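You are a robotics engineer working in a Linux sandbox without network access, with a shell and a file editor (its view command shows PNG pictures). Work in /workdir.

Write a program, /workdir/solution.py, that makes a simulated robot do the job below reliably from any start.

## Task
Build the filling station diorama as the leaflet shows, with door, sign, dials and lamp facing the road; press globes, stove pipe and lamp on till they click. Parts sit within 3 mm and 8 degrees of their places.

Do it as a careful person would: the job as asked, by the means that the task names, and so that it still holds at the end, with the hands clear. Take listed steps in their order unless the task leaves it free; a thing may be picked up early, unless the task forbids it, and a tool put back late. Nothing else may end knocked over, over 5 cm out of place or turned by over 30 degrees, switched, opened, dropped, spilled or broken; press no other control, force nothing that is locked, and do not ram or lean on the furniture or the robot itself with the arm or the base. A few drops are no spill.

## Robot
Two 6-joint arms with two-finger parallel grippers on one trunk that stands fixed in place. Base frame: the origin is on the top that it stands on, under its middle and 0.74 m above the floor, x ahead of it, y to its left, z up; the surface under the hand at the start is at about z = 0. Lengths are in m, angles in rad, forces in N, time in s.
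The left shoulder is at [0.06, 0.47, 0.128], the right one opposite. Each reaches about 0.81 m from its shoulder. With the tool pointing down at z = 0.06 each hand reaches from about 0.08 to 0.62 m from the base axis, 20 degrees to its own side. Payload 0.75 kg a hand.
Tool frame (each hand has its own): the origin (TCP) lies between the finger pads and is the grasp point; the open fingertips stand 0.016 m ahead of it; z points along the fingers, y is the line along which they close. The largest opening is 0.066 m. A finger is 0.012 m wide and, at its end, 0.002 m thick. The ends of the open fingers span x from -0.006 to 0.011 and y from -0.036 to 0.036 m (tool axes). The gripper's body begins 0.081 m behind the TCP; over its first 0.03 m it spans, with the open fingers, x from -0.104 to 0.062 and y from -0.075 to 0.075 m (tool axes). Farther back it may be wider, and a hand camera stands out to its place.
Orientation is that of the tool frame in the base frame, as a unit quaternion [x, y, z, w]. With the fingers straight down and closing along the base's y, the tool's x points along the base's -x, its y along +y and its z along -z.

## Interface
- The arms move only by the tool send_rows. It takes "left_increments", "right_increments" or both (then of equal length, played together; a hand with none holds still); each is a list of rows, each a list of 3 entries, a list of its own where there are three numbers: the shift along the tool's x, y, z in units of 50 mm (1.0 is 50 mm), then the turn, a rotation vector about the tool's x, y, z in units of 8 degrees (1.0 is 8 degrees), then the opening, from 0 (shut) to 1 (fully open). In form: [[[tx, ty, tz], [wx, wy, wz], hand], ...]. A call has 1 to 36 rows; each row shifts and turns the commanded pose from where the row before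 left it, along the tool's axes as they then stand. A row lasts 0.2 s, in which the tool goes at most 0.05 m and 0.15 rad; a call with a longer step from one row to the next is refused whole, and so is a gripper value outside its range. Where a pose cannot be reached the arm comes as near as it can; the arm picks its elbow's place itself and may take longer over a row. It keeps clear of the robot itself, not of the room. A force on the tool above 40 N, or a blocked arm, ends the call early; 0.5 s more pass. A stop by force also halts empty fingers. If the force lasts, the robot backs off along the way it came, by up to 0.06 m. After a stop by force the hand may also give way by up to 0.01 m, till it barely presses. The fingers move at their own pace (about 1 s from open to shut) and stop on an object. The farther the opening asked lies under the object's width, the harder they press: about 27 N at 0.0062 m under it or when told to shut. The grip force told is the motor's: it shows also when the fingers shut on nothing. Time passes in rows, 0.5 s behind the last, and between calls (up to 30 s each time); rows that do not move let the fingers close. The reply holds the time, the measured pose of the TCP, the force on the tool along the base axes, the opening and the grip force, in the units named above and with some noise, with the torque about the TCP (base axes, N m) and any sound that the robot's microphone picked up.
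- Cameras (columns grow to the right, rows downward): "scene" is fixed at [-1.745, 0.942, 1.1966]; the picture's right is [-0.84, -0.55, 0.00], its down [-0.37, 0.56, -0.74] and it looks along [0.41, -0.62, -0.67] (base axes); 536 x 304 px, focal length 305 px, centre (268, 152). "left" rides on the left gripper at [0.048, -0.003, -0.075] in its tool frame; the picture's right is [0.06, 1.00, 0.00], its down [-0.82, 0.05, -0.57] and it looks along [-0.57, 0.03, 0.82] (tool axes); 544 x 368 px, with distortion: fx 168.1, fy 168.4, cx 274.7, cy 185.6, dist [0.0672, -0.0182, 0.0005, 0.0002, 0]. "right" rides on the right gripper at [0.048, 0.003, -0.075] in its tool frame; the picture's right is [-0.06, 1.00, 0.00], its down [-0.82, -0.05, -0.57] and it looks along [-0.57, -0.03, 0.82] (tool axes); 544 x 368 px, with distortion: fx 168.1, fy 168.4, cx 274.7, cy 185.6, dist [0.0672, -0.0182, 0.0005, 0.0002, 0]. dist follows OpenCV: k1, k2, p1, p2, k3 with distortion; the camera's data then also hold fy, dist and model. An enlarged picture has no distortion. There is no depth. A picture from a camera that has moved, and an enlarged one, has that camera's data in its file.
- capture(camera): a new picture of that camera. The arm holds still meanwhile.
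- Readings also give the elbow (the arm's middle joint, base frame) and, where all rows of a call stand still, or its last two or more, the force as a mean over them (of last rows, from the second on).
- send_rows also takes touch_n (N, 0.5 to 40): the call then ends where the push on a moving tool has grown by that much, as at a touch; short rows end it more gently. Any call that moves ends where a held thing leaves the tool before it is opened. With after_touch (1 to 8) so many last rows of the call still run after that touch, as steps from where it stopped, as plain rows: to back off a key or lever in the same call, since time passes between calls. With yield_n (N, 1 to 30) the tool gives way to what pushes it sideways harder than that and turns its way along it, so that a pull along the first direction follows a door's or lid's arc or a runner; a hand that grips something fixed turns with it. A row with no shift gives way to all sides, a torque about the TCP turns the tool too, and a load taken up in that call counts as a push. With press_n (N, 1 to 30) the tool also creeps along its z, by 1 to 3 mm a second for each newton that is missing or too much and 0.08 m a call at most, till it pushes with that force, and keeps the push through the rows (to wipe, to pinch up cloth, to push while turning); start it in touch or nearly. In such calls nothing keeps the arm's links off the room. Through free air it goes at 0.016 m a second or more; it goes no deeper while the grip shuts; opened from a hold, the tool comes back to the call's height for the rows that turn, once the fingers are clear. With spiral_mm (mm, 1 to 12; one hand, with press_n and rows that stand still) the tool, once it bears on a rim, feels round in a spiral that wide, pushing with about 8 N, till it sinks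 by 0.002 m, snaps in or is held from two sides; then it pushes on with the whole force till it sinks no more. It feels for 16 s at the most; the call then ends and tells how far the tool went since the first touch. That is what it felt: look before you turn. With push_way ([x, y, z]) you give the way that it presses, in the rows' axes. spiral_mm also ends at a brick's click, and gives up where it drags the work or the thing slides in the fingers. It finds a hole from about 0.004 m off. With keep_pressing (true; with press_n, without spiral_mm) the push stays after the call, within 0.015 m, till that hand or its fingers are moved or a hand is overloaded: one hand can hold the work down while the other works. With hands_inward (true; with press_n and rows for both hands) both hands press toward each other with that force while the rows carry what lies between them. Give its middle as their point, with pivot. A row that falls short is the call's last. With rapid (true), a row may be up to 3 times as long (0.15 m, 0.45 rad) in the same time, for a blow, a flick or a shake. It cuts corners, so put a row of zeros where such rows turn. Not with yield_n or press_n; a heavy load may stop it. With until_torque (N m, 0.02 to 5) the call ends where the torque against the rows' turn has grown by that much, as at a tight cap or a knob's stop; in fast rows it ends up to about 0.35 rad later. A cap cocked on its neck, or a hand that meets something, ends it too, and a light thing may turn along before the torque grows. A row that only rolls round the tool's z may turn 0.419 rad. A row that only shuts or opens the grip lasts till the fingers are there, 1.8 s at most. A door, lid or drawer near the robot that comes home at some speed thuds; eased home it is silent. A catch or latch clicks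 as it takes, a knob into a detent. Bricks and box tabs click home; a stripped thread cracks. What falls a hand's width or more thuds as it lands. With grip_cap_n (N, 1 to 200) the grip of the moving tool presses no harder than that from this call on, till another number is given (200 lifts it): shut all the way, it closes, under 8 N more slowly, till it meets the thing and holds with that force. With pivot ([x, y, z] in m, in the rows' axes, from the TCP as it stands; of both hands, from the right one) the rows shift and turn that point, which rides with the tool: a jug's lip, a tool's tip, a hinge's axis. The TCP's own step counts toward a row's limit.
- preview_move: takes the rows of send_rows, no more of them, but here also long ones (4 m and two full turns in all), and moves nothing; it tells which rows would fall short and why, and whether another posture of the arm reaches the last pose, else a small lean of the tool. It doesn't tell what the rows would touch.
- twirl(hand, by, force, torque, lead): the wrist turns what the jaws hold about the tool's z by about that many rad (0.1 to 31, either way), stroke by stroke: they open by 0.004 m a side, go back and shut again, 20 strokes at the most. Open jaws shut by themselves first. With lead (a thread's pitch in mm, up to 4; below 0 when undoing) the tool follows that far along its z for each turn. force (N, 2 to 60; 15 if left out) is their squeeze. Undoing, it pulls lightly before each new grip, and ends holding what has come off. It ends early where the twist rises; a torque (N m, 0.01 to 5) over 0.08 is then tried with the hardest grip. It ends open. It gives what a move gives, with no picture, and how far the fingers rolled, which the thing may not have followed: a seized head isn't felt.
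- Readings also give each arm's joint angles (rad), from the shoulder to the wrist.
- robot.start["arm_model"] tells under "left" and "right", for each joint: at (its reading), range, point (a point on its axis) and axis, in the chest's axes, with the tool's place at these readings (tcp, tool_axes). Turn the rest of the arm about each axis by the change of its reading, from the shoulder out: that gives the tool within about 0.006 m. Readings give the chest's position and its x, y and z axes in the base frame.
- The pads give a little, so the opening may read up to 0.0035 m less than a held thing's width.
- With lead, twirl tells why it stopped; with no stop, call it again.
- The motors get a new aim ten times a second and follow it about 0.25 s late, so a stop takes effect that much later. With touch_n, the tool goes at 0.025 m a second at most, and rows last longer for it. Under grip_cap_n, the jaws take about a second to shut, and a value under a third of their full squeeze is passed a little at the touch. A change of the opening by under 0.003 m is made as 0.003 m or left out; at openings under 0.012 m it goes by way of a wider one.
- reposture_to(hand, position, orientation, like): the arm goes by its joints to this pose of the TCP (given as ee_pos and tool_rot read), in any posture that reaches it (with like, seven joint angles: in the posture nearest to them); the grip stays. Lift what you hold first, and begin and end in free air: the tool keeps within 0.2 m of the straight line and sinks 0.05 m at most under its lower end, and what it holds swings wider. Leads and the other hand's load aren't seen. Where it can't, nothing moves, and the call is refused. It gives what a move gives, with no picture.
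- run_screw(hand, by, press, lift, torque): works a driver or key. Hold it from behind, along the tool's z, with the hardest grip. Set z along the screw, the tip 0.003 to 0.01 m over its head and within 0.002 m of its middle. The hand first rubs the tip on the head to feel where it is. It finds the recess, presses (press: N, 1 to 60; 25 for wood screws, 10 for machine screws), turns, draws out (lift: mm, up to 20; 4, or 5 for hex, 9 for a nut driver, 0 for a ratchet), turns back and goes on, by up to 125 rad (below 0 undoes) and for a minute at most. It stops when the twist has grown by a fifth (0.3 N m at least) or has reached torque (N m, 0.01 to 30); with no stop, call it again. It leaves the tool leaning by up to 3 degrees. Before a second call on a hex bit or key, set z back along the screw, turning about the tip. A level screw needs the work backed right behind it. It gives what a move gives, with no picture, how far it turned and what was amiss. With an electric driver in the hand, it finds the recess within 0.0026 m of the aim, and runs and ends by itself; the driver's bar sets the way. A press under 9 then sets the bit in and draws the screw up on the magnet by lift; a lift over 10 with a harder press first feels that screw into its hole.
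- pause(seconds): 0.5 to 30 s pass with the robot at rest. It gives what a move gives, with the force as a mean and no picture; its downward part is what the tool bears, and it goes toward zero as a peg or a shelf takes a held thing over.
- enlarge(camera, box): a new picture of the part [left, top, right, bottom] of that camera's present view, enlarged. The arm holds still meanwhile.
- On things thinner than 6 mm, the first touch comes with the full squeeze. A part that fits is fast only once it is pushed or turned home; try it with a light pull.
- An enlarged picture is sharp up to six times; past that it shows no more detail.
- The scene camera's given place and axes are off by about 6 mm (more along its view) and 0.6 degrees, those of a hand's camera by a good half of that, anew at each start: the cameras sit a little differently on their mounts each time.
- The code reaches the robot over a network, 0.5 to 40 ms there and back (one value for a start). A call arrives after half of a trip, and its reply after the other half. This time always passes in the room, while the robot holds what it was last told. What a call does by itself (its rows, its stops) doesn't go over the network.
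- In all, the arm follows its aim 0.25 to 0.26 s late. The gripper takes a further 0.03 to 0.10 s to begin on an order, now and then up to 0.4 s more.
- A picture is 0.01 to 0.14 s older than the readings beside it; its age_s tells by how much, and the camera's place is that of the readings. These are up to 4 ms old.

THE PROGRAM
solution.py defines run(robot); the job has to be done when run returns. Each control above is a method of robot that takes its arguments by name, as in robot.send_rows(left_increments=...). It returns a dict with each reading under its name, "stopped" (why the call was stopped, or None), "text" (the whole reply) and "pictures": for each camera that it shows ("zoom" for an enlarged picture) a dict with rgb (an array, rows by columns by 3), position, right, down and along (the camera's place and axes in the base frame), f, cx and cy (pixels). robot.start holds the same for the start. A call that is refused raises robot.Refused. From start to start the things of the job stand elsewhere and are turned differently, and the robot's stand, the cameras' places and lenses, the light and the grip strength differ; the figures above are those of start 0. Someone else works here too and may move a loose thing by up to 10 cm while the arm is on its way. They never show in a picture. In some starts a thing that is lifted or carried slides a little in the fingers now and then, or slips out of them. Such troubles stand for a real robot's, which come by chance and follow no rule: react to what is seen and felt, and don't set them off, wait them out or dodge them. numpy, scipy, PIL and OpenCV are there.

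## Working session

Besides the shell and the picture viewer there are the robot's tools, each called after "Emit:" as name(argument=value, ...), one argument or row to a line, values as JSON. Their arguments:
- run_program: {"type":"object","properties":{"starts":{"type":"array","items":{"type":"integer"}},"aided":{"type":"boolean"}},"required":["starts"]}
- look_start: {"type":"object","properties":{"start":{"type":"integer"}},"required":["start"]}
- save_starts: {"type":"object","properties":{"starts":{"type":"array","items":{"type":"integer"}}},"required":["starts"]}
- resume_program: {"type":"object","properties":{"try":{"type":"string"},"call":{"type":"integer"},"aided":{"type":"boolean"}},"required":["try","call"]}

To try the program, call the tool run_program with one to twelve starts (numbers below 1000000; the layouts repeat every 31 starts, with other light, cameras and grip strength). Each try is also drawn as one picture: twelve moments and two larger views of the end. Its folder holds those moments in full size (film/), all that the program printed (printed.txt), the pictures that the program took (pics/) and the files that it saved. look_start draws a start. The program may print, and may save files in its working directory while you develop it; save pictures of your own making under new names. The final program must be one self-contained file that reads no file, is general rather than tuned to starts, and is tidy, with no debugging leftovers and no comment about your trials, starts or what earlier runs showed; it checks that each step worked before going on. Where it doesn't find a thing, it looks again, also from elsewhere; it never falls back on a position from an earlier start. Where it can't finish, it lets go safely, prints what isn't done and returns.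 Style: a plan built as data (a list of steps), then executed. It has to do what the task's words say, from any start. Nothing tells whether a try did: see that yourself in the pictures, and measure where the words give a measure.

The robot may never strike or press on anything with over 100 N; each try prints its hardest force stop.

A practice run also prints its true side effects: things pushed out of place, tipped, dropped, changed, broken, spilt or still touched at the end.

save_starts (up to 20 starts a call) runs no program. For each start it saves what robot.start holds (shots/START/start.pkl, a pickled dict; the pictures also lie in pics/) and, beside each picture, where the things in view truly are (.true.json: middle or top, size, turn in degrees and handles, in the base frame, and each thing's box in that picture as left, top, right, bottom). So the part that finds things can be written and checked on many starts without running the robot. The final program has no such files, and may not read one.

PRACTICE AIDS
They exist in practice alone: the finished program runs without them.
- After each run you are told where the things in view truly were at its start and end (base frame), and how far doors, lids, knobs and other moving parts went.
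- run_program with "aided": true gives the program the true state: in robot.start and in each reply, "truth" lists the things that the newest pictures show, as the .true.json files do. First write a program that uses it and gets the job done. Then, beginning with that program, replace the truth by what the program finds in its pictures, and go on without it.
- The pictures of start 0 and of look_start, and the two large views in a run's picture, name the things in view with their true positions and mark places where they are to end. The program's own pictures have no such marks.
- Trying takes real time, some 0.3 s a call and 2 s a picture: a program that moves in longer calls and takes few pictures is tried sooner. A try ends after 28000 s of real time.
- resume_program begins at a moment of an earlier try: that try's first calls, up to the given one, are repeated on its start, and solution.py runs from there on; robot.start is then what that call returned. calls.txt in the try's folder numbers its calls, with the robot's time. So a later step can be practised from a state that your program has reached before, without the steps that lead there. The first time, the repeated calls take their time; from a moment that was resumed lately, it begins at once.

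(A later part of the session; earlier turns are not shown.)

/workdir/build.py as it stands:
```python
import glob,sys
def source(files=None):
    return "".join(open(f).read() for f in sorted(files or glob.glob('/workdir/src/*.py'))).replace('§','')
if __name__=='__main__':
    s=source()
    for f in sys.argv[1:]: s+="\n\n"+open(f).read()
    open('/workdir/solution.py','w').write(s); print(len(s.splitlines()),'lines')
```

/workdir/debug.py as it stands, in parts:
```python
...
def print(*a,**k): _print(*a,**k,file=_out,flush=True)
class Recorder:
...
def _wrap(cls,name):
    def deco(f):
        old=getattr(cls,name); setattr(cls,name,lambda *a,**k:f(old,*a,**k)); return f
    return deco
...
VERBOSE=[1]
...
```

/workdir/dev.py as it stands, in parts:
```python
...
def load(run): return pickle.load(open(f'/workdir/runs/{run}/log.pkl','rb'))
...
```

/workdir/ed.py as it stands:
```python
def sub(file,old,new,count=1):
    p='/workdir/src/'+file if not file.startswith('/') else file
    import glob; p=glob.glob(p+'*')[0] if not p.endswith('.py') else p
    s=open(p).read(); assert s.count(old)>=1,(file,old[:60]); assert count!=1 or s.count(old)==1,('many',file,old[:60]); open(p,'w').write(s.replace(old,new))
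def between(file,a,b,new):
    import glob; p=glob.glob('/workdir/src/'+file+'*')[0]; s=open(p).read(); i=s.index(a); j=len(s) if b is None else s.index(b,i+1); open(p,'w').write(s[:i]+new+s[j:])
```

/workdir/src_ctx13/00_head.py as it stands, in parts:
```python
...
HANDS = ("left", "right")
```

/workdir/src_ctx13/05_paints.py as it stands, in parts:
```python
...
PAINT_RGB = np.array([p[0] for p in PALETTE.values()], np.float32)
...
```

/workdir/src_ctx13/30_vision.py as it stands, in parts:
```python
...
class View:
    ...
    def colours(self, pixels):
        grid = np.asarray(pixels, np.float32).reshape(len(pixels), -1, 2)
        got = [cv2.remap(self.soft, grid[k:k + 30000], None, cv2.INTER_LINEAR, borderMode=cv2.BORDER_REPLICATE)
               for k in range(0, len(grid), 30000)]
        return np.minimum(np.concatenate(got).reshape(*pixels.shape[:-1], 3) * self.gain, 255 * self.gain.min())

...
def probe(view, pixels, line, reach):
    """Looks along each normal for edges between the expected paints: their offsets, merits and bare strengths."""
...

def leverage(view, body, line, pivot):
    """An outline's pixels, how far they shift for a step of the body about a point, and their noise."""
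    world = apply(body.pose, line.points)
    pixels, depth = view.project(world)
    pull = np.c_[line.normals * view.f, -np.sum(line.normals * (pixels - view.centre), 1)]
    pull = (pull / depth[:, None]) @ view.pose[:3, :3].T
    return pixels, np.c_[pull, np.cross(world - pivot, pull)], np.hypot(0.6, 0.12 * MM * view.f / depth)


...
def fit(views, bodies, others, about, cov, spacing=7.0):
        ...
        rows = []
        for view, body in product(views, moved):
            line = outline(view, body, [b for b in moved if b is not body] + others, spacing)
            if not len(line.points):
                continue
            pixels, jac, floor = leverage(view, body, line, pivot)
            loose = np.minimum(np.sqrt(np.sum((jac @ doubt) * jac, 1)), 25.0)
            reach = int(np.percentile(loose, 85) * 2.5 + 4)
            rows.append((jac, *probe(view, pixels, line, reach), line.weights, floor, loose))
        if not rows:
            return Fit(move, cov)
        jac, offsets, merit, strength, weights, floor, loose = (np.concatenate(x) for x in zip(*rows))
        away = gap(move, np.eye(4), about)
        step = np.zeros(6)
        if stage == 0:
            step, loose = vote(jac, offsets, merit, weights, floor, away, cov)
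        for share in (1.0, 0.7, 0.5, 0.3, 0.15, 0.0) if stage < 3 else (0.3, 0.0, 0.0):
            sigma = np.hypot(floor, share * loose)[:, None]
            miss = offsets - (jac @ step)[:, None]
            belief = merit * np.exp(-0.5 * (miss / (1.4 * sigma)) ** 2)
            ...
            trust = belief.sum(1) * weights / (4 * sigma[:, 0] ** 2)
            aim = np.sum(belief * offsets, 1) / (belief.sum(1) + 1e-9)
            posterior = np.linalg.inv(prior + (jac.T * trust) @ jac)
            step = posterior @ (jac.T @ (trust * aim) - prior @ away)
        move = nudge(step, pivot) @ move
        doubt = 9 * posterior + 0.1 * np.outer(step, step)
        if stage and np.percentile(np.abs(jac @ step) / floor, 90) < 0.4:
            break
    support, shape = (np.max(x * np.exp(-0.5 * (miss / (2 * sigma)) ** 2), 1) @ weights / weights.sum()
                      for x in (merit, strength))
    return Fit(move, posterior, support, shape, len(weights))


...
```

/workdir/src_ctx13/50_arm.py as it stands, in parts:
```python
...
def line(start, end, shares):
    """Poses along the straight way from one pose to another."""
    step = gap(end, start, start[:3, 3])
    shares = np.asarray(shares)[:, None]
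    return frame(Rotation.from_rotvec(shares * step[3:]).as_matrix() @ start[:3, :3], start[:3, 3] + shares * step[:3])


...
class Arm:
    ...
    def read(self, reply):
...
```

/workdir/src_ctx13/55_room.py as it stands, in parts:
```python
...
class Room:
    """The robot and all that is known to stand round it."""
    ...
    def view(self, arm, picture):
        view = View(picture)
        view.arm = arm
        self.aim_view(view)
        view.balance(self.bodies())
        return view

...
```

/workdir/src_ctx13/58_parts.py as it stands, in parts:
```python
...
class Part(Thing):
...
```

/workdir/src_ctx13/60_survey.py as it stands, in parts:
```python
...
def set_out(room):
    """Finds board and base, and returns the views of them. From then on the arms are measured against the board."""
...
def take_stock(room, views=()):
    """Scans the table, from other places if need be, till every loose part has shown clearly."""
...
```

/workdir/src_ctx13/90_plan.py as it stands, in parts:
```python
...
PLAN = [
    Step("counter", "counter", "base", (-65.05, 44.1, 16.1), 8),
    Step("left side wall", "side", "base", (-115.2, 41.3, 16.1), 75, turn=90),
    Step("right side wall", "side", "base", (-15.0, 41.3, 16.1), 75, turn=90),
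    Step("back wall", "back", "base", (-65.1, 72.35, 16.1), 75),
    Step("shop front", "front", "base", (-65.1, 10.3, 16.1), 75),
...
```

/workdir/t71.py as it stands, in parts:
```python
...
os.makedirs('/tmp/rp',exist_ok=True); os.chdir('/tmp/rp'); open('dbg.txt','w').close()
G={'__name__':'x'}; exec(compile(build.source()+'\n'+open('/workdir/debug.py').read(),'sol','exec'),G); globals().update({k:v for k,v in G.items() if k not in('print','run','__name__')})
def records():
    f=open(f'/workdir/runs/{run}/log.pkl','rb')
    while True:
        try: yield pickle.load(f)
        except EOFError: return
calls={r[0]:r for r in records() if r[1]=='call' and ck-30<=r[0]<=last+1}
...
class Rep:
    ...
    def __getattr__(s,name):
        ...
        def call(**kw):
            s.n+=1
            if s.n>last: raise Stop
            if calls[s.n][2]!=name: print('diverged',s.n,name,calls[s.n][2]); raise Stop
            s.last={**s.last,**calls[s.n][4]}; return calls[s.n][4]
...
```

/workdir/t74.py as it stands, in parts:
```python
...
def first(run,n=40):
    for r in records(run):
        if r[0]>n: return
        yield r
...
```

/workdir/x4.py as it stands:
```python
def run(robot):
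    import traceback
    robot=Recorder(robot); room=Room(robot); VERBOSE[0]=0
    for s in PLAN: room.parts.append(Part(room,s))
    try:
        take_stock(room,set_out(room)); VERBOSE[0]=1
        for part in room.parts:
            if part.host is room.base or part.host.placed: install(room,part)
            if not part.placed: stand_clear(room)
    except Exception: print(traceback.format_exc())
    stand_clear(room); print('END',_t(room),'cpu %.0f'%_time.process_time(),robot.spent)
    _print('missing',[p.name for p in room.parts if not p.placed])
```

```bash
cd /workdir && cat src/55_room.py
```

```text
# ---------------------------------------------------------------- the room: looking and finding a way

DOWN = np.diag([-1.0, 1, -1])
PICTURE_NOISE = spread(0.12 * MM, 0.08)
SIZE_DOUBT = 0.2 * MM
CLEAR_SHAPE = 0.68
CRUISING_HEIGHT = 0.1


def leaning(azimuth, tilt, roll):
    """Tool orientations whose fingers lean by `tilt` toward `azimuth`, rolled about the fingers."""
    angles = np.stack(np.broadcast_arrays(azimuth, -np.asarray(tilt)), -1).reshape(-1, 2)
    rolls = np.broadcast_arrays(azimuth, tilt, roll)[2].reshape(-1, 1)
    return Rotation.from_euler("ZY", angles).as_matrix() @ DOWN @ Rotation.from_euler("z", rolls).as_matrix()


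def facing(point, spot):
    """The pose of a tool at a spot whose camera has a point in the middle of its view."""
    way = point - spot
    return frame(leaning(np.arctan2(way[1], way[0]), np.arctan2(norm(way[:2]), -way[2]) - 33 * DEG, 0)[0], spot)


def by_size(view, thing):
    """The noise that a thing's doubtful size brings into its distance from the camera."""
    step = np.r_[(thing.middle - view.eye) * SIZE_DOUBT / thing.model.radius, 0, 0, 0]
    return np.outer(step, step)


def corners(model, pose, margin):
    return apply(pose, np.array(list(product(*zip(model.low - margin, model.high + margin)))))


class Room:
    """The robot and all that is known to stand round it."""

    def __init__(self, robot):
        self.robot, self.belief = robot, Belief()
        self.arms = {hand: Arm(self, hand) for hand in HANDS}
        self.table = Body(table_model(), np.eye(4))
        self.board = Thing(self.belief, board_model())
        self.base = Thing(self.belief, base_model())
        self.parts, self.bounds, self.clicks = [], [], 0

    def call(self, control, **arguments):
        try:
            reply = getattr(self.robot, control)(**arguments)
        except self.robot.Refused as refusal:
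            raise Setback(f"{control} was refused: {refusal}") from refusal
        for arm in self.arms.values():
            if arm.hand + "_ee_pos" in reply:
                arm.read(reply)
        self.clicks += any(sound in str(reply.get("heard")) for sound in ("snap", "click"))
        return reply

    def other(self, arm):
        return self.arms[HANDS[arm.hand == HANDS[0]]]

    def bodies(self, without=()):
        """All that shows in a picture, but for the hands."""
        things = [self.table, self.board, self.base] + [p for p in self.parts if p.found]
        things += [p.rack for p in self.parts if p.rack]
        return [Body(t.model, t.pose) for t in things if t not in without]

    def relief(self, without=()):
        held = [arm.held for arm in self.arms.values()]
        return Relief(self.bodies([*without, *held]) + self.bounds)

    # ------------------------------------------------------------ pictures

    def view(self, arm, picture):
        view = View(picture)
        view.arm = arm
        self.aim_view(view)
        view.balance(self.bodies())
        return view

    def aim_view(self, view):
        arm, other = view.arm, self.other(view.arm)
        view.pose, view.hand = arm.camera.pose, fingers(arm.pose, arm.opening) + gripper(other.pose, other.opening)

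    def snap(self, arm, points=None):
        """A picture from a hand's camera: the whole view, or an enlargement that holds the given points."""
        if points is None:
            return self.view(arm, self.call("capture", camera=arm.hand)["pictures"][arm.hand])
        lens = arm.lens
        local = apply(inv(arm.camera.pose), points)
        size = np.array(lens["rgb"].shape[1::-1])
        pixels = local[:, :2] / np.maximum(local[:, 2:], 0.02) * lens["f"] + [lens["cx"], lens["cy"]]
        low, high = np.clip(pixels.min(0), 0, size), np.clip(pixels.max(0), 0, size)
        span = size * np.clip(((high - low) / size).max(), 1 / 6, 1)
        corner = np.clip((low + high - span) / 2, 0, size - span)
        return self.enlarge(arm, [int(round(n)) for n in (*corner, *(corner + span))])

    def enlarge(self, arm, part):
        return self.view(arm, self.call("enlarge", camera=arm.hand, box=part)["pictures"]["zoom"])

    def focus(self, view, thing):
        """The point about which a thing is measured in a view."""
        return view.eye + 0.15 * view.pose[:3, 2] if thing in (self.board, self.base) else thing.middle

    def doubt(self, view, thing):
        return self.belief.relative(thing, view.arm.camera, self.focus(view, thing))[1]

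    def match(self, view, thing, riders, cov, start=np.zeros(6)):
        """Fits a thing, with what rides on it, to a view, beginning a step away from its believed pose."""
        about, things = self.focus(view, thing), (thing, *riders)
        moved = nudge(start, about)
        bodies = [Body(t.model, moved @ t.pose) for t in things]
        found = fit([view], bodies, self.bodies(things), apply(moved, about), cov)
        return replace(found, move=found.move @ moved)

    def observe(self, view, thing, riders=(), least=0.15, noise=PICTURE_NOISE):
        """Learns from how a thing shows in a view. The result has no support if it doesn't show well enough."""
        def measure(cov):
            found = self.match(view, thing, riders, 1.5 * cov)
            if found.count < 12 or found.shape < (0.45 if found.support >= least else CLEAR_SHAPE):
                found.support = 0.0
            return found

        noise = noise + by_size(view, thing)
        found = self.belief.learn(thing, view.arm.camera, self.focus(view, thing), measure, noise)
        self.aim_view(view)
        return found

    def regain(self, view, thing, jolt):
        """Observes a thing that may have been jolted out of its believed pose, by some times `jolt`."""
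        axes = block_diag(*[thing.parent.pose[:3, :3]] * 2)
        known = 1.5 * (self.doubt(view, thing) + PICTURE_NOISE + by_size(view, thing))
        wide, near = known + axes @ jolt @ axes.T, self.match(view, thing, (), known)

        def merit(found):
            step = gap(found.move, np.eye(4), thing.middle)
            clearness = (found.shape + found.support / 2) * min(1, found.count / (0.8 * near.count))
            return clearness - 0.03 * np.sqrt(step @ np.linalg.solve(wide, step))

        if near.shape < 0.8 and near.count >= 12:
            scale = np.repeat([1, thing.model.radius], 3)
            ways, sizes, _ = np.linalg.svd(jolt * np.outer(scale, scale))
            steps = [times * ways[:, k] * np.sqrt(sizes[k]) / scale for k in range(3) for times in (-3, -1.5, 1.5, 3)]
            far = max((self.match(view, thing, (), wide, axes @ step) for step in [np.zeros(6)] + steps), key=merit)
            clearer = far.shape > max(near.shape + 0.15, CLEAR_SHAPE) and far.support > near.support
            if clearer and far.count > 0.7 * near.count:
                thing.put(thing.parent, far.move @ thing.pose, jolt / 9 + axes.T @ known @ axes)
        return self.observe(view, thing)

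    def calibrate(self, view):
        """Learns from the fingers in a view how the camera sits on the hand; it is least sure along its view."""
        arm, hand = view.arm, view.hand[:2]
        view.hand = []

        def match(depth, cov):
            moved = frame(np.eye(3), depth * view.pose[:3, 2])
            found = fit([view], [Body(b.model, moved @ b.pose) for b in hand], [], apply(moved, view.eye), cov)
            return replace(found, move=found.move @ moved)

        def measure(cov):
            finds = [match(depth * MM, cov) for depth in (0, -5, 5, -10, 10)]
            return max(finds, key=lambda found: found.shape + found.support / 2 + 0.03 * (found is finds[0]))

        found = self.belief.learn(arm.jaws, arm.camera, view.eye, measure, PICTURE_NOISE)
        self.aim_view(view)
        return found

    def orient(self, view):
        """Learns from base and board in a view where the camera is, and whether the base has been pushed."""
        built = [p for p in self.parts if p.placed]
        if self.doubt(view, self.base)[:3, :3].trace() > (4 * MM) ** 2:
            self.observe(view, self.board, [self.base, *built], 0.3, spread(1.5 * MM, 0.5))
        found = self.observe(view, self.base, built, 0.36)
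        if not found.support and found.count >= 12:
            if found.count > 80 and self.match(view, self.base, built, spread(12 * MM, 1.5)).support > 0.42:
                view.arm.loosen(0.6 * DEG)
                self.base.loosen(spread([8 * MM, 8 * MM, 0], [0, 0, 1.5]))
            found = self.observe(view, self.base, built, 0.22)
        view.oriented = found.support > 0
        self.observe(view, self.board, least=0.3)

    def look(self, arm, points=None):
        view = self.snap(arm, points)
        self.orient(view)
        return view

    # ------------------------------------------------------------ ways through free air

    def bulk(self, arm):
        """Points on a hand and its load, in the tool's frame, and the room that each needs."""
        points, needs = hull(max(arm.opening, arm.asked)), HULL_NEEDS
        if arm.held:
            load = apply(arm.held.local, np.concatenate([skin(arm.held.model)[0], arm.held.model.points[::4]]))
            points, needs = np.concatenate([points, load]), np.r_[needs, np.zeros(len(load))]
        return points, needs

    def elbowroom(self, arm, postures, relief):
        """For each posture the room that an arm has beyond its needs: beside the relief, the mast and the other arm."""
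        (points, needs), other = self.bulk(arm), self.other(arm)
        points = apply(arm.place_at(postures), points)
        by_hand = clearance([Body(HALO, other.pose)], points.reshape(-1, 3)).reshape(len(postures), -1)
        limbs = forearm(arm.hand, postures)[:, :, None] - forearm(other.hand, other.q)
        return np.min([(np.minimum(relief.room(points), by_hand) - needs / 2).min(1), off_mast(arm.hand, postures),
                       np.linalg.norm(limbs, axis=3).min((1, 2)) - 0.11], 0)

    def vantage(self, arm, poses, thing, doubt):
        """Of the poses that a hand reaches with room to spare, the one (if any) whose view best settles a doubt."""
        poses, other, body = np.array(poses), self.other(arm), Body(thing.model, thing.pose)
        room = self.elbowroom(arm, arm.aim(poses), self.relief())
        ease = np.minimum(np.minimum(room / 0.011, arm.reaches(poses) / 0.05 + 0.6), 1)
        levers = np.array([carry(p - thing.middle)[:3] for p in corners(thing.model, thing.pose, 0)])
        view = View(arm.lens)
        view.f, view.centre, view.size = 3 * view.f, 3 * view.centre, 3 * view.size
        known = np.linalg.inv(doubt + PICTURE_NOISE)

        def doubt_left(pose):
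            view.pose = pose @ arm.camera.local
            view.hand = fingers(pose, arm.asked) + gripper(other.pose, other.opening)
            line = outline(view, body, self.bodies([thing]), 9.0)
            _, jac, floor = leverage(view, body, line, thing.middle)
            seen = np.linalg.inv((jac.T * line.weights / (16 * floor ** 2)) @ jac + known / 100)
            left = np.linalg.inv(known + np.linalg.inv(seen + PICTURE_NOISE + by_size(view, thing)))
            return np.sum(levers @ left * levers)

        return sorted(poses[ease >= max(ease.max(), 0)], key=doubt_left)[:1]

    def route(self, arm, goal):
        """Postures that lead to a goal posture, rising and swerving to the arm's own side as far as it takes."""
        relief, ends, best = self.relief(), (arm.pose, arm.place_at(goal)), (-np.inf, None)
        far, side = norm((ends[0] - ends[1])[:2, 3]) > 0.1, np.sign(SHOULDER[arm.hand][1])
        least = [far * (CRUISING_HEIGHT - apply(pose, self.bulk(arm)[0])[:, 2].min()) for pose in ends]
        for detour in sorted(product(product((0, 0.12), (0, 0.04, 0.08, 0.13, 0.19)), repeat=2), key=np.sum):
            stops = [arm.above(shift(y=side * aside) @ pose, max(up, low))
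                     for (aside, up), low, pose in zip(detour, least, ends) if max(aside, up, low) > 0.01] + [goal]
            path = np.concatenate([np.linspace(a, b, int(np.abs(b - a).max() / 0.02) + 2)
                                   for a, b in zip([arm.q] + stops, stops)])
            room = self.elbowroom(arm, path, relief)
            to_start, to_end = (np.linalg.norm(arm.place_at(path)[:, :3, 3] - p[:3, 3], axis=1) for p in ends)
            wanted = np.minimum(np.minimum(room[0] + 0.2 * to_start, room[-1] + 0.2 * to_end) - 4 * MM, 10 * MM)
            spare = (room - wanted).min()
            if spare > best[0] and not np.any((room < 0) & (wanted > 4 * MM)):
                best = spare, stops
            if spare >= 0:
                break
        if best[1] is None:
            raise Setback(f"the {arm.hand} arm finds no clear way")
        return best[1]

    def make_way(self, arm):
        """Parks the other hand; this one first, if it stands in the way of that."""
        try:
            self.park(self.other(arm))
        except Setback:
            self.park(arm)
            self.park(self.other(arm))

    def travel(self, arm, pose):
        """Takes a hand to a pose through free air."""
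        self.make_way(arm)
        goal = arm.aim(pose)
        if arm.reaches(pose) < -0.12 or self.elbowroom(arm, goal[None], self.relief())[0] < -2.5 * MM:
            raise Setback(f"the {arm.hand} arm has no room where it is to go")
        arm.swing(self.route(arm, goal))

    def park(self, arm):
        """Takes a hand to its own side, from where its camera watches the base."""
        if not arm.parked:
            spot = np.array([0.27, np.sign(SHOULDER[arm.hand][1]) * 0.42, 0.2])
            arm.swing(self.route(arm, arm.aim(facing(self.base.middle, spot))))
            if not arm.held and arm.asked < WIDEST:
                arm.grip(WIDEST)
            arm.parked = True

    def stand_by(self, arm, thing, doubt):
        """Brings a free hand to where it best sees what the other one holds."""
        side = np.sign(SHOULDER[arm.hand][1])
        angles = np.array([75, 105, 130, 150, 170]) * DEG
        poses = [facing(thing.middle, thing.middle + [out * np.cos(angle), side * out * np.sin(angle), up])
                 for angle, out, up in product(angles, (0.13, 0.17, 0.23), (0.05, 0.1, 0.15))]
        for pose in self.vantage(arm, [arm.pose] + poses, thing, doubt):
            if norm(pose - arm.pose) > 0:
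                with suppress(Setback):
                    arm.swing(self.route(arm, arm.aim(pose)))
```

```bash
cd /workdir && python - <<'E'
from ed import *
sub('30','''def leverage(view, body, line, pivot):''','''def washed_out(view, pixels, line):
    """Which points of an outline lie between light paints where the picture is too bright to show an edge."""
    spots = pixels[:, None] + np.array([[-2.5], [0], [2.5]]) * line.normals[:, None]
    return (PAINT_RGB[line.paints].min((1, 2)) > 160) & (view.colours(spots).min((1, 2)) > 245 * view.gain.min())


def leverage(view, body, line, pivot):''')
sub('30','''            rows.append((jac, *probe(view, pixels, line, reach), line.weights, floor, loose))
''','''            telling = line.weights * np.where(washed_out(view, pixels, line), 0.25, 1.0)
            rows.append((jac, *probe(view, pixels, line, reach), line.weights, telling, floor, loose))
''')
sub('30','''jac, offsets, merit, strength, weights, floor, loose = (np''','''jac, offsets, merit, strength, weights, telling, floor, loose = (np''')
sub('30','''** 2), 1) @ weights / weights.sum()
''','''** 2), 1) @ telling / telling.sum()
''')
E
cat > t93.py <<'E'
"replay of the first scan: t93.py run gain"
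import sys,os,pickle,build,types,numpy as np
run=sys.argv[1].replace('_','_start'); LEVEL=float(sys.argv[2]); OFF=len(sys.argv)>3
d='/tmp/rp%d'%os.getpid(); os.makedirs(d,exist_ok=True); os.chdir(d); open('dbg.txt','w').close()
src=build.source()
if OFF: src=src.replace('line), 0.25, 1.0)','line), 1.0, 1.0)')
G={'__name__':'x'}; exec(compile(src+'\n'+open('/workdir/debug.py').read(),'sol','exec'),G); globals().update({k:v for k,v in G.items() if k not in('print','run','__name__')})
def records():
    f=open(f'/workdir/runs/{run}/log.pkl','rb')
    while True:
        try: r=pickle.load(f)
        except EOFError: return
        if r[0]>40: return
        yield r
R=list(records()); calls={r[0]:r for r in R if r[1]=='call'}; start=R[0][2]
gains={}
for h in HANDS:
    lv=np.median([np.percentile(list(c[4]['pictures'].values())[0]['rgb'].max(2),88) for c in calls.values() if c[2]=='capture' and c[3]['camera']==h])
    gains[h]=max(LEVEL/lv,1) if LEVEL else 1
def burn(p,h): p['rgb']=np.clip(p['rgb']*gains[h],0,255).astype(np.uint8)
for h in HANDS: burn(start['pictures'][h],h)
for c in calls.values():
    if c[2] in('capture','enlarge'): burn(list(c[4]['pictures'].values())[0],c[3]['camera'])
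class Stop(BaseException): pass
class Rep:
    class Refused(Exception): pass
    def __init__(s): s.n=0; s.last=dict(start); s.start=start
    def note(s,*a): pass
    def __getattr__(s,name):
        if name.startswith('__'): raise AttributeError(name)
        def call(**kw):
            s.n+=1
            if s.n not in calls: raise Stop
            if calls[s.n][2]!=name: print('diverged',s.n,name,calls[s.n][2]); raise Stop
            s.last={**s.last,**calls[s.n][4]}; return calls[s.n][4]
        return call
room=Room(Rep()); VERBOSE[0]=0
for s in PLAN: room.parts.append(Part(room,s))
try: take_stock(room,set_out(room))
except Stop: pass
print(run,LEVEL,'OFF'*OFF,{k:round(v,2) for k,v in gains.items()})
for l in open('dbg.txt'):
    if 'search' in l and 'globe' in l: print(' |'.join(l.split('|')[:4]).replace('search ','').rstrip())
print('  ',[(p.name[:7],round(p.merit,2)) for p in room.parts if p.merit<0.7])
E
(python t93.py 039_148 0 > /tmp/a1 2>&1 & python t93.py 039_148 0 off > /tmp/a2 2>&1; wait); cat /tmp/a1 /tmp/a2; python t71.py 039_148 665 675 999; grep -v " obs \| mv " /tmp/rp/dbg.txt | cut -c1-200
```

```text
039_start148 0.0  {'left': 1, 'right': 1}
  37 red pump's globe [199. 124.  18.] up0.2 e0.72 c0.63  | [199. 127.  23.] up1.0 e0.48 c0.54  | [ 137. -174.   10.] up0.2 e0.60 c0.02  | [ 312. -415.   12.] up0.3 e0.44 c-0.22
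  37 yellow pump's globe [ 137. -174.   10.] up0.2 e0.60 c0.02  | [ 312. -415.   12.] up0.3 e0.44 c-0.22  | [408.  28.  35.] up0.2 e0.35 c-0.08  | [163. 328.  11.] up-0.2 e0.30 c-0.00
   [('shop fr', np.float64(0.54)), ('fence', np.float64(0.63)), ('yellow ', np.float64(0.62))]
039_start148 0.0 OFF {'left': 1, 'right': 1}
  37 red pump's globe [199. 124.  18.] up0.2 e0.72 c0.63  | [199. 127.  23.] up1.0 e0.48 c0.54  | [ 136. -180.   13.] up1.0 e0.36 c0.02  | [ 312. -415.   12.] up0.3 e0.44 c-0.22
  37 yellow pump's globe [ 136. -180.   13.] up1.0 e0.36 c0.02  | [ 312. -415.   12.] up0.3 e0.44 c-0.22  | [408.  28.  35.] up0.2 e0.35 c-0.08  | [163. 328.  11.] up-0.2 e0.30 c-0.00
   [('shop fr', np.float64(0.54)), ('fence', np.float64(0.63)), ('yellow ', np.float64(0.38))]
diverged 673 enlarge send_rows
STEP 665 t971 cpu 1 yellow pump's globe
  plan 665 t971 yellow pump's globe right 7.9 tilt 18 az   57 cam up > tilt 60 az   29 cam lo final [-0.  0. 17.] w20 d9 
  grip 668 t983 66.0 -> 65.8 F 0.0 moved [ 0.1 -0.5  0.1  0.  -0.2 -0.1]
  search 671 yellow pump's globe [ 132. -175.   14.] up1.0 e0.62 c0.02
  confirm 671 t993 yellow pump's globe 0.61/0.02/0.64 0.62/0.02/0.66 moved [-1.3  2.9  1.3 -0.   0.5  2.3]
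```

```bash
cd /workdir && cat > t94.py <<'E'
from rv import *
for d in sorted(glob.glob('runs/03[3-9]*/log.pkl')):
    run=d.split('/')[1]; g={'left':[],'right':[]}; first={}
    for r in records(run):
        if r[0]>37: break
        if r[1]=='start':
            for h in g:
                p=r[2]['pictures'][h]['rgb'].reshape(-1,3).astype(float); m=(p[:,2]>p[:,0]*1.35)&(p[:,2]>90)&(p[:,1]>p[:,0]*1.15); first[h]=np.percentile(p[m,2],70)
        if r[1]=='view': g[r[3]].append(1/r[7].min())
    print(run,' '.join('%.2f (%.0f)'%(np.median(v),first[h]) for h,v in g.items()),end='  |  ')
E
python t94.py | fold -w 180; cat x8.py
```

```text
033_start100 0.83 (128) 0.84 (133)  |  033_start101 1.04 (159) 0.92 (144)  |  033_start102 1.06 (154) 0.99 (141)  |  033_start103 0.93 (133) 0.91 (148)  |  033_start104 1.01 (160) 
0.95 (164)  |  033_start105 0.95 (146) 0.91 (150)  |  033_start106 0.82 (146) 0.90 (129)  |  033_start107 0.98 (146) 0.99 (144)  |  033_start108 0.99 (158) 1.07 (161)  |  033_start
109 0.95 (145) 1.01 (168)  |  034_start110 1.01 (144) 0.80 (135)  |  034_start111 0.96 (164) 0.99 (170)  |  034_start112 0.88 (136) 0.86 (123)  |  034_start113 0.89 (144) 0.84 (146
)  |  034_start114 0.95 (141) 0.94 (156)  |  034_start115 0.95 (148) 0.77 (126)  |  034_start116 0.95 (146) 0.94 (140)  |  034_start117 0.81 (123) 0.73 (126)  |  034_start118 0.98 
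(143) 0.96 (158)  |  034_start119 0.96 (141) 0.84 (130)  |  035_start117 0.81 (123) 0.73 (126)  |  035_start120 0.87 (133) 0.87 (140)  |  035_start121 1.01 (167) 0.79 (140)  |  035
_start122 1.05 (156) 0.99 (135)  |  035_start123 0.91 (145) 0.90 (153)  |  035_start124 0.90 (157) 0.87 (153)  |  035_start125 1.02 (163) 0.92 (135)  |  035_start126 1.13 (166) 0.9
9 (155)  |  035_start127 0.93 (141) 0.92 (154)  |  035_start128 0.91 (150) 0.92 (164)  |  036_start126 1.14 (166) 0.99 (155)  |  036_start129 1.04 (161) 0.87 (143)  |  036_start130
 0.93 (150) 0.91 (157)  |  _dropped=set(); _rng=np.random.default_rng(int(_time.time()*1000)%100000)
@_wrap(Arm,'go')
def _(old,arm,path):
    p=arm.held; who=_sys._getframe(2).f_code.co_name
    if p and p.name not in _dropped and not p.kind.racked and len(path)>3 and (who=='swing' or _rng.random()<0.3):
        _dropped.add(p.name); old(arm,path[:_rng.integers(len(path)//2 if who!='swing' else 2,len(path))])
        print('DROP',_t(arm.room),p.name,who,(p.middle*1e3).round())
        arm.grip(min(arm.opening+0.012,WIDEST)); arm.grip(0.0)
        raise Setback('dropped on purpose')
    return old(arm,path)Traceback (most recent call last):
  File "/workdir/t94.py", line 8, in <module>
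    p=r[2]['pictures'][h]['rgb'].reshape(-1,3).astype(float); m=(p[:,2]>p[:,0]*1.35)&(p[:,2]>90)&(p[:,1]>p[:,0]*1.15); first[h]=np.percentile(p[m,2],70)
                                                                                                                                ~~~~~~~~~~~~~^^^^^^^^^^^
    return _quantile_unchecked(
        a, q, axis, out, overwrite_input, method, keepdims, weights)
    return _ureduce(a,
                    func=_quantile_ureduce_func,
    ...<5 lines>...
                    overwrite_input=overwrite_input,
                    method=method)
    r = func(a, **kwargs)
    result = _quantile(arr,
                       quantiles=q,
    ...<2 lines>...
                       out=out,
                       weights=wgt)
    slices_having_nans = np.isnan(arr[-1, ...])
                                  ~~~^^^^^^^^^
IndexError: index -1 is out of bounds for axis 0 with size 0
```

```bash
cd /workdir && cat > t94.py <<'E'
from rv import *
g={'left':[],'right':[]}
for r in records('039_start148'):
    if r[0]>37: break
    if r[1]=='view': g[r[3]].append(1/r[7].min())
for h,v in g.items(): print(h,np.round(v[:3],2),np.median(v))
E
python t94.py
cat > x9.py <<'E'
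_BURN={h:1.0 for h in HANDS}; _run=run
@_wrap(Room,'view')
def _(old,room,arm,picture):
    return old(room,arm,dict(picture,rgb=np.clip(picture['rgb']*_BURN[arm.hand],0,255).astype(np.uint8)))
def run(robot):
    VERBOSE[0]=0; r=Recorder(robot); room=Room(r); views=set_out(room); robot.start=dict(r.last,pictures=robot.start['pictures']) if r.n else robot.start
    for v in views: _BURN[v.arm.hand]=float(max(1.0,1.33*v.gain.min()))
    print('BURN',_BURN); _run(robot)
E
python build.py debug.py x4.py x9.py
```

```text
left [0.61 0.91 0.91] 0.96283615
right [0.8  1.24 1.24] 1.1950411
2834 lines
```

```bash
cd /workdir && sed -i 's/1\.33\*/1.26*/' x9.py && python build.py debug.py x4.py x9.py && cat sm.sh
```

```text
2834 lines
for d in runs/$1_start*; do echo "== $d"; grep -E '^(STEP|Setback|FAILED|The |Trace|[A-Za-z]*Error|   STOP|END)' $d/dbg.txt | sed -E 's/Setback: the //; s/cpu [0-9]* //; s/^   STOPPED ([0-9]+).*: the (.{0,42}).*/STOP\1 \2/; s/ t[0-9]+ / /' | grep -v 'arm was stopped' | cut -c1-60 | tr '\n' '|' | sed 's/|STEP/\n/g' | grep '|'; echo; done
```

Emit:
run_program(
  starts=[148,1,7,8,11,12,20,23],
)

```text
start 148: the program ran to its end; ended at 1001 s after 667 calls; force stops 0; side effects: none; picture: runs/040_start148/film.png
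truly, at the start (base frame, m): brick back wall middle [0.427, 0.311, 0.047], turned -90.0 degrees; brick side wall middle [0.355, 0.336, 0.047], turned -90.0 degrees; brick side wall middle [0.283, 0.336, 0.047], turned -90.0 degrees; shop front middle [0.295, 0.216, 0.047], turned 0.0 degrees; flat roof middle [0.407, -0.259, 0.02], turned -88.0 degrees; garage sign middle [0.427, 0.201, 0.024], turned -90.0 degrees; pump island middle [0.31, -0.254, 0.019], turned 86.0 degrees; yellow petrol pump middle [0.191, -0.086, 0.04], turned 44.0 degrees; picket fence middle [0.197, 0.196, 0.029], turned -90.0 degrees; pump globe middle [0.193, 0.129, 0.018], turned 9.0 degrees; street lamp middle [0.316, -0.377, 0.013], turned -21.0 degrees; diorama base middle [0.325, -0.009, 0.059], turned -90.0 degrees; blue project board middle [0.315, -0.009, 0.01], turned -90.0 degrees; diorama leaflet middle [0.591, -0.025, 0.133], turned -87.0 degrees
truly, at the end (base frame, m): shop counter middle [0.369, 0.056, 0.04], turned 90.0 degrees; brick back wall middle [0.397, 0.056, 0.063], turned 90.0 degrees; brick side wall middle [0.366, 0.006, 0.063], turned 180.0 degrees; brick side wall middle [0.366, 0.107, 0.063], turned 0.0 degrees; shop front middle [0.335, 0.056, 0.063], turned -90.0 degrees; flat roof middle [0.367, 0.056, 0.112], turned -90.0 degrees; garage sign middle [0.336, 0.056, 0.125], turned -90.0 degrees; pump island middle [0.279, -0.064, 0.035], turned -90.0 degrees; red petrol pump middle [0.28, -0.041, 0.067], turned -90.0 degrees; yellow petrol pump middle [0.279, -0.087, 0.067], turned -90.0 degrees; oil drum middle [0.371, -0.04, 0.041], turned -140.0 degrees; picket fence middle [0.401, -0.089, 0.045], turned -90.0 degrees; stove pipe middle [0.387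, 0.016, 0.129], turned 127.0 degrees; pump globe middle [0.28, -0.041, 0.104], turned 62.0 degrees; pump globe middle [0.279, -0.087, 0.104], turned -135.0 degrees; street lamp middle [0.337, -0.126, 0.078], turned -91.0 degrees
missing []

start 1: the program ran to its end; ended at 1212 s after 751 calls; force stops 0; side effects: none; picture: runs/040_start1/film.png
truly, at the start (base frame, m): shop counter middle [0.2, 0.306, 0.021], turned -158.0 degrees; brick back wall middle [0.477, 0.311, 0.047], turned -90.0 degrees; brick side wall middle [0.405, 0.336, 0.047], turned -90.0 degrees; brick side wall middle [0.333, 0.336, 0.047], turned -90.0 degrees; shop front middle [0.345, 0.216, 0.047], turned 0.0 degrees; flat roof middle [0.458, -0.288, 0.02], turned 75.0 degrees; garage sign middle [0.477, 0.201, 0.024], turned -90.0 degrees; pump island middle [0.328, -0.232, 0.019], turned -83.0 degrees; red petrol pump middle [0.181, -0.257, 0.009], turned 121.0 degrees; yellow petrol pump middle [0.261, -0.178, 0.04], turned 101.0 degrees; oil drum middle [0.276, -0.438, 0.011], turned -176.0 degrees; picket fence middle [0.247, 0.196, 0.029], turned -90.0 degrees; stove pipe middle [0.254, -0.338, 0.017], turned -9.0 degrees; pump globe middle [0.193, 0.257, 0.009], turned 61.0 degrees; street lamp middle [0.391, -0.403, 0.014], turned -89.0 degrees; diorama base middle [0.375, -0.009, 0.059], turned -90.0 degrees
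truly, at the end (base frame, m): brick side wall middle [0.416, 0.106, 0.063], turned -180.0 degrees; brick side wall middle [0.417, 0.006, 0.063], turned -180.0 degrees; shop front middle [0.386, 0.056, 0.063], turned -90.0 degrees; flat roof middle [0.417, 0.057, 0.112], turned -90.0 degrees; garage sign middle [0.386, 0.056, 0.125], turned -90.0 degrees; pump island middle [0.33, -0.064, 0.035], turned 90.0 degrees; red petrol pump middle [0.33, -0.041, 0.067], turned -90.0 degrees; yellow petrol pump middle [0.33, -0.087, 0.067], turned -90.0 degrees; oil drum middle [0.421, -0.041, 0.041], turned -38.0 degrees; picket fence middle [0.451, -0.089, 0.045], turned -90.0 degrees; stove pipe middle [0.437, 0.017, 0.129], turned -176.0 degrees; pump globe middle [0.33, -0.041, 0.104], turned -92.0 degrees; pump globe middle [0.33, -0.087, 0.104], turned -17.0 degrees; street lamp middle [0.387, -0.127, 0.078], turned -91.0 degrees
missing []

start 7: the program ran to its end; ended at 1120 s after 724 calls; force stops 0; side effects: none; picture: runs/040_start7/film.png
truly, at the start (base frame, m): shop counter middle [0.184, 0.345, 0.01], turned 129.0 degrees; brick back wall middle [0.477, 0.311, 0.047], turned -90.0 degrees; brick side wall middle [0.405, 0.336, 0.047], turned -90.0 degrees; brick side wall middle [0.333, 0.336, 0.047], turned -90.0 degrees; shop front middle [0.345, 0.216, 0.047], turned 0.0 degrees; flat roof middle [0.457, -0.259, 0.02], turned -88.0 degrees; garage sign middle [0.477, 0.201, 0.024], turned -90.0 degrees; pump island middle [0.357, -0.282, 0.019], turned -86.0 degrees; red petrol pump middle [0.301, -0.187, 0.04], turned -138.0 degrees; yellow petrol pump middle [0.235, -0.289, 0.04], turned 10.0 degrees; oil drum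 middle [0.284, -0.333, 0.025], turned -117.0 degrees; picket fence middle [0.247, 0.196, 0.029], turned -90.0 degrees; stove pipe middle [0.492, -0.357, 0.017], turned -78.0 degrees; pump globe middle [0.241, -0.087, 0.018], turned 35.0 degrees; pump globe middle [0.179, 0.229, 0.009], turned 171.0 degrees; street lamp middle [0.345, -0.386, 0.017], turned -89.0 degrees
truly, at the end (base frame, m): shop counter middle [0.419, 0.056, 0.04], turned -90.0 degrees; brick side wall middle [0.416, 0.106, 0.063], turned -180.0 degrees; brick side wall middle [0.416, 0.006, 0.063], turned 180.0 degrees; shop front middle [0.385, 0.056, 0.063], turned -90.0 degrees; flat roof middle [0.416, 0.055, 0.112], turned -90.0 degrees; garage sign middle [0.385, 0.055, 0.125], turned -90.0 degrees; pump island middle [0.329, -0.064, 0.035], turned 90.0 degrees; red petrol pump middle [0.329, -0.042, 0.067], turned -90.0 degrees; yellow petrol pump middle [0.329, -0.087, 0.067], turned -90.0 degrees; oil drum middle [0.421, -0.041, 0.041], turned 82.0 degrees; picket fence middle [0.451, -0.089, 0.045], turned -90.0 degrees; stove pipe middle [0.436, 0.015, 0.129], turned -180.0 degrees; pump globe middle [0.329, -0.042, 0.104], turned 114.0 degrees; pump globe middle [0.329, -0.087, 0.104], turned 111.0 degrees; street lamp middle [0.387, -0.127, 0.078], turned -90.0 degrees
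missing []

start 8: the program ran to its end; ended at 1301 s after 840 calls; force stops 0; side effects: none; picture: runs/040_start8/film.png
truly, at the start (base frame, m): shop counter middle [0.444, 0.324, 0.024], turned 81.0 degrees; brick back wall middle [0.477, 0.311, 0.047], turned -90.0 degrees; brick side wall middle [0.405, 0.336, 0.047], turned -90.0 degrees; brick side wall middle [0.333, 0.336, 0.047], turned -90.0 degrees; shop front middle [0.345, 0.216, 0.047], turned 0.0 degrees; flat roof middle [0.457, -0.259, 0.02], turned -88.0 degrees; garage sign middle [0.477, 0.201, 0.024], turned -90.0 degrees; pump island middle [0.36, -0.254, 0.019], turned 86.0 degrees; red petrol pump middle [0.241, -0.064, 0.04], turned 44.0 degrees; yellow petrol pump middle [0.239, -0.027, 0.04], turned 10.0 degrees; oil drum middle [0.236, -0.32, 0.025], turned 145.0 degrees; picket fence middle [0.247, 0.196, 0.029], turned -90.0 degrees; stove pipe middle [0.269, -0.424, 0.008], turned -75.0 degrees; pump globe middle [0.198, 0.214, 0.013], turned -118.0 degrees; pump globe middle [0.193, -0.091, 0.009], turned -18.0 degrees; street lamp middle [0.471, -0.386, 0.013], turned -75.0 degrees
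truly, at the end (base frame, m): brick side wall middle [0.416, 0.106, 0.063], turned -180.0 degrees; brick side wall middle [0.416, 0.006, 0.063], turned -180.0 degrees; shop front middle [0.385, 0.056, 0.063], turned -90.0 degrees; flat roof middle [0.416, 0.056, 0.112], turned -90.0 degrees; garage sign middle [0.385, 0.057, 0.125], turned -90.0 degrees; pump island middle [0.329, -0.064, 0.035], turned 90.0 degrees; red petrol pump middle [0.33, -0.04, 0.067], turned -90.0 degrees; yellow petrol pump middle [0.33, -0.086, 0.067], turned -90.0 degrees; oil drum middle [0.421, -0.041, 0.041], turned 76.0 degrees; picket fence middle [0.451, -0.089, 0.045], turned -90.0 degrees; stove pipe middle [0.436, 0.016, 0.129], turned -14.0 degrees; pump globe middle [0.33, -0.04, 0.104], turned -69.0 degrees; pump globe middle [0.33, -0.086, 0.104], turned -12.0 degrees; street lamp middle [0.387, -0.127, 0.078], turned -89.0 degrees
missing []

start 11: the program ran to its end; ended at 27 s after 10 calls; force stops 0; side effects: none; picture: runs/040_start11/film.png
truly, at the start (base frame, m): shop counter middle [0.298, 0.358, 0.01], turned -43.0 degrees; brick back wall middle [0.477, 0.261, 0.047], turned -90.0 degrees; brick side wall middle [0.405, 0.286, 0.047], turned -90.0 degrees; brick side wall middle [0.333, 0.286, 0.047], turned -90.0 degrees; shop front middle [0.345, 0.166, 0.047], turned 0.0 degrees; flat roof middle [0.457, -0.309, 0.02], turned -88.0 degrees; garage sign middle [0.477, 0.151, 0.024], turned -90.0 degrees; pump island middle [0.338, -0.274, 0.019], turned -15.0 degrees; red petrol pump middle [0.232, -0.287, 0.04], turned -124.0 degrees; yellow petrol pump middle [0.234, -0.18, 0.04], turned 2.0 degrees; oil drum middle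 [0.236, -0.426, 0.025], turned 17.0 degrees; picket fence middle [0.247, 0.146, 0.029], turned -90.0 degrees; stove pipe middle [0.375, -0.458, 0.013], turned -9.0 degrees; pump globe middle [0.191, 0.22, 0.009], turned 132.0 degrees; pump globe middle [0.225, -0.082, 0.018], turned -180.0 degrees; street lamp middle [0.38, -0.364, 0.017], turned 172.0 degrees
truly, at the end (base frame, m): shop counter middle [0.298, 0.358, 0.01], turned -43.0 degrees; brick back wall middle [0.477, 0.261, 0.047], turned -90.0 degrees; brick side wall middle [0.405, 0.286, 0.047], turned -90.0 degrees; brick side wall middle [0.333, 0.286, 0.047], turned -90.0 degrees; shop front middle [0.345, 0.166, 0.047], turned 0.0 degrees; flat roof middle [0.457, -0.309, 0.02], turned -88.0 degrees; garage sign middle [0.477, 0.151, 0.024], turned -90.0 degrees; pump island middle [0.338, -0.274, 0.019], turned -15.0 degrees; red petrol pump middle [0.232, -0.287, 0.04], turned -124.0 degrees; yellow petrol pump middle [0.234, -0.18, 0.04], turned 2.0 degrees; oil drum middle [0.236, -0.426, 0.025], turned 17.0 degrees; picket fence middle [0.247, 0.146, 0.029], turned -90.0 degrees; stove pipe middle [0.375, -0.458, 0.013], turned -9.0 degrees; pump globe middle [0.191, 0.22, 0.009], turned 132.0 degrees; pump globe middle [0.225, -0.082, 0.018], turned -180.0 degrees; street lamp middle [0.38, -0.364, 0.017], turned 172.0 degrees
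missing ['counter', 'left side wall', 'right side wall', 'back wall', 'shop front', 'roof', 'stove pipe', 'sign', 'oil drum', 'fence', 'pump island', 'red pump', 'yellow pump', 'lamp', "red pump's globe", "yellow pump's globe"]

start 12: the program ran to its end; ended at 1209 s after 762 calls; force stops 0; side effects: none; picture: runs/040_start12/film.png
truly, at the start (base frame, m): shop counter middle [0.19, 0.335, 0.01], turned 123.0 degrees; brick back wall middle [0.477, 0.311, 0.047], turned -90.0 degrees; brick side wall middle [0.405, 0.336, 0.047], turned -90.0 degrees; brick side wall middle [0.333, 0.336, 0.047], turned -90.0 degrees; shop front middle [0.345, 0.216, 0.047], turned 0.0 degrees; flat roof middle [0.457, -0.259, 0.02], turned -88.0 degrees; garage sign middle [0.477, 0.201, 0.024], turned -90.0 degrees; pump island middle [0.36, -0.254, 0.019], turned 86.0 degrees; red petrol pump middle [0.246, -0.126, 0.04], turned 33.0 degrees; yellow petrol pump middle [0.179, -0.087, 0.009], turned 99.0 degrees; oil drum middle [0.335, -0.369, 0.025], turned 12.0 degrees; picket fence middle [0.247, 0.196, 0.029], turned -90.0 degrees; stove pipe middle [0.467, -0.351, 0.017], turned 84.0 degrees; pump globe middle [0.193, 0.105, 0.009], turned 77.0 degrees; pump globe middle [0.278, -0.241, 0.018], turned 36.0 degrees; street lamp middle [0.234, -0.363, 0.017], turned -81.0 degrees
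truly, at the end (base frame, m): brick side wall middle [0.416, 0.106, 0.063], turned 180.0 degrees; brick side wall middle [0.416, 0.006, 0.063], turned 180.0 degrees; shop front middle [0.385, 0.056, 0.063], turned -90.0 degrees; flat roof middle [0.416, 0.056, 0.112], turned -90.0 degrees; garage sign middle [0.384, 0.057, 0.125], turned -90.0 degrees; pump island middle [0.329, -0.064, 0.035], turned 90.0 degrees; red petrol pump middle [0.329, -0.041, 0.067], turned -90.0 degrees; yellow petrol pump middle [0.329, -0.087, 0.067], turned -90.0 degrees; oil drum middle [0.421, -0.041, 0.041], turned -150.0 degrees; picket fence middle [0.451, -0.089, 0.045], turned -90.0 degrees; stove pipe middle [0.435, 0.016, 0.129], turned 169.0 degrees; pump globe middle [0.329, -0.087, 0.104], turned 128.0 degrees; pump globe middle [0.329, -0.041, 0.104], turned -163.0 degrees; street lamp middle [0.386, -0.127, 0.078], turned -90.0 degrees
missing []

start 20: the program ran to its end; ended at 1304 s after 871 calls; force stops 0; side effects: none; picture: runs/040_start20/film.png
truly, at the start (base frame, m): shop counter middle [0.366, 0.267, 0.024], turned -85.0 degrees; brick back wall middle [0.477, 0.261, 0.047], turned -90.0 degrees; brick side wall middle [0.405, 0.286, 0.047], turned -90.0 degrees; brick side wall middle [0.333, 0.286, 0.047], turned -90.0 degrees; shop front middle [0.345, 0.166, 0.047], turned 0.0 degrees; flat roof middle [0.457, -0.309, 0.02], turned -88.0 degrees; garage sign middle [0.477, 0.151, 0.024], turned -90.0 degrees; pump island middle [0.36, -0.304, 0.019], turned 86.0 degrees; red petrol pump middle [0.256, -0.242, 0.04], turned 130.0 degrees; yellow petrol pump middle [0.259, -0.155, 0.04], turned -177.0 degrees; oil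 drum middle [0.228, -0.368, 0.025], turned 139.0 degrees; picket fence middle [0.247, 0.146, 0.029], turned -90.0 degrees; stove pipe middle [0.334, -0.39, 0.017], turned 37.0 degrees; pump globe middle [0.195, -0.206, 0.009], turned 33.0 degrees; pump globe middle [0.197, 0.071, 0.009], turned 137.0 degrees; street lamp middle [0.425, -0.458, 0.014], turned 8.0 degrees
truly, at the end (base frame, m): brick side wall middle [0.417, 0.056, 0.063], turned -180.0 degrees; brick side wall middle [0.417, -0.044, 0.063], turned 180.0 degrees; shop front middle [0.385, 0.006, 0.063], turned -90.0 degrees; flat roof middle [0.416, 0.006, 0.112], turned -90.0 degrees; garage sign middle [0.385, 0.007, 0.125], turned -90.0 degrees; pump island middle [0.329, -0.114, 0.035], turned 90.0 degrees; red petrol pump middle [0.329, -0.091, 0.067], turned -90.0 degrees; yellow petrol pump middle [0.33, -0.136, 0.067], turned -90.0 degrees; oil drum middle [0.421, -0.091, 0.041], turned -16.0 degrees; picket fence middle [0.451, -0.139, 0.045], turned -90.0 degrees; stove pipe middle [0.436, -0.034, 0.129], turned 176.0 degrees; pump globe middle [0.329, -0.091, 0.104], turned -43.0 degrees; pump globe middle [0.33, -0.136, 0.104], turned -63.0 degrees; street lamp middle [0.387, -0.177, 0.078], turned -91.0 degrees; diorama base middle [0.375, -0.059, 0.059], turned -90.0 degrees; blue project board middle [0.365, -0.059, 0.01], turned -90.0 degrees
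missing []

start 23: the program ran to its end; ended at 24 s after 10 calls; force stops 0; side effects: none; picture: runs/040_start23/film.png
truly, at the start (base frame, m): shop counter middle [0.216, 0.279, 0.024], turned -116.0 degrees; brick back wall middle [0.477, 0.211, 0.047], turned -90.0 degrees; brick side wall middle [0.405, 0.236, 0.047], turned -90.0 degrees; brick side wall middle [0.333, 0.236, 0.047], turned -90.0 degrees; shop front middle [0.345, 0.116, 0.047], turned 0.0 degrees; flat roof middle [0.457, -0.359, 0.02], turned -88.0 degrees; garage sign middle [0.477, 0.101, 0.024], turned -90.0 degrees; pump island middle [0.342, -0.32, 0.019], turned 132.0 degrees; red petrol pump middle [0.267, -0.324, 0.04], turned -8.0 degrees; yellow petrol pump middle [0.171, -0.162, 0.011], turned -34.0 degrees; oil drum middle [0.251, -0.497, 0.025], turned 162.0 degrees; picket fence middle [0.247, 0.096, 0.029], turned -90.0 degrees; stove pipe middle [0.289, -0.47, 0.017], turned -173.0 degrees; pump globe middle [0.197, -0.302, 0.013], turned 83.0 degrees; pump globe middle [0.225, -0.352, 0.018], turned 162.0 degrees; street lamp middle [0.367, -0.414, 0.017], turned -28.0 degrees
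truly, at the end (base frame, m): shop counter middle [0.216, 0.279, 0.024], turned -116.0 degrees; brick back wall middle [0.477, 0.211, 0.047], turned -90.0 degrees; brick side wall middle [0.405, 0.236, 0.047], turned -90.0 degrees; brick side wall middle [0.333, 0.236, 0.047], turned -90.0 degrees; shop front middle [0.345, 0.116, 0.047], turned 0.0 degrees; flat roof middle [0.457, -0.359, 0.02], turned -88.0 degrees; garage sign middle [0.477, 0.101, 0.024], turned -90.0 degrees; pump island middle [0.342, -0.32, 0.019], turned 132.0 degrees; red petrol pump middle [0.267, -0.324, 0.04], turned -8.0 degrees; yellow petrol pump middle [0.171, -0.162, 0.011], turned -34.0 degrees; picket fence middle [0.247, 0.096, 0.029], turned -90.0 degrees; pump globe middle [0.197, -0.302, 0.013], turned 83.0 degrees; pump globe middle [0.225, -0.352, 0.018], turned 162.0 degrees; street lamp middle [0.367, -0.414, 0.017], turned -28.0 degrees; diorama base middle [0.375, -0.109, 0.059], turned -90.0 degrees; blue project board middle [0.365, -0.109, 0.01], turned -90.0 degrees
missing ['counter', 'left side wall', 'right side wall', 'back wall', 'shop front', 'roof', 'stove pipe', 'sign', 'oil drum', 'fence', 'pump island', 'red pump', 'yellow pump', 'lamp', "red pump's globe", "yellow pump's globe"]
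```

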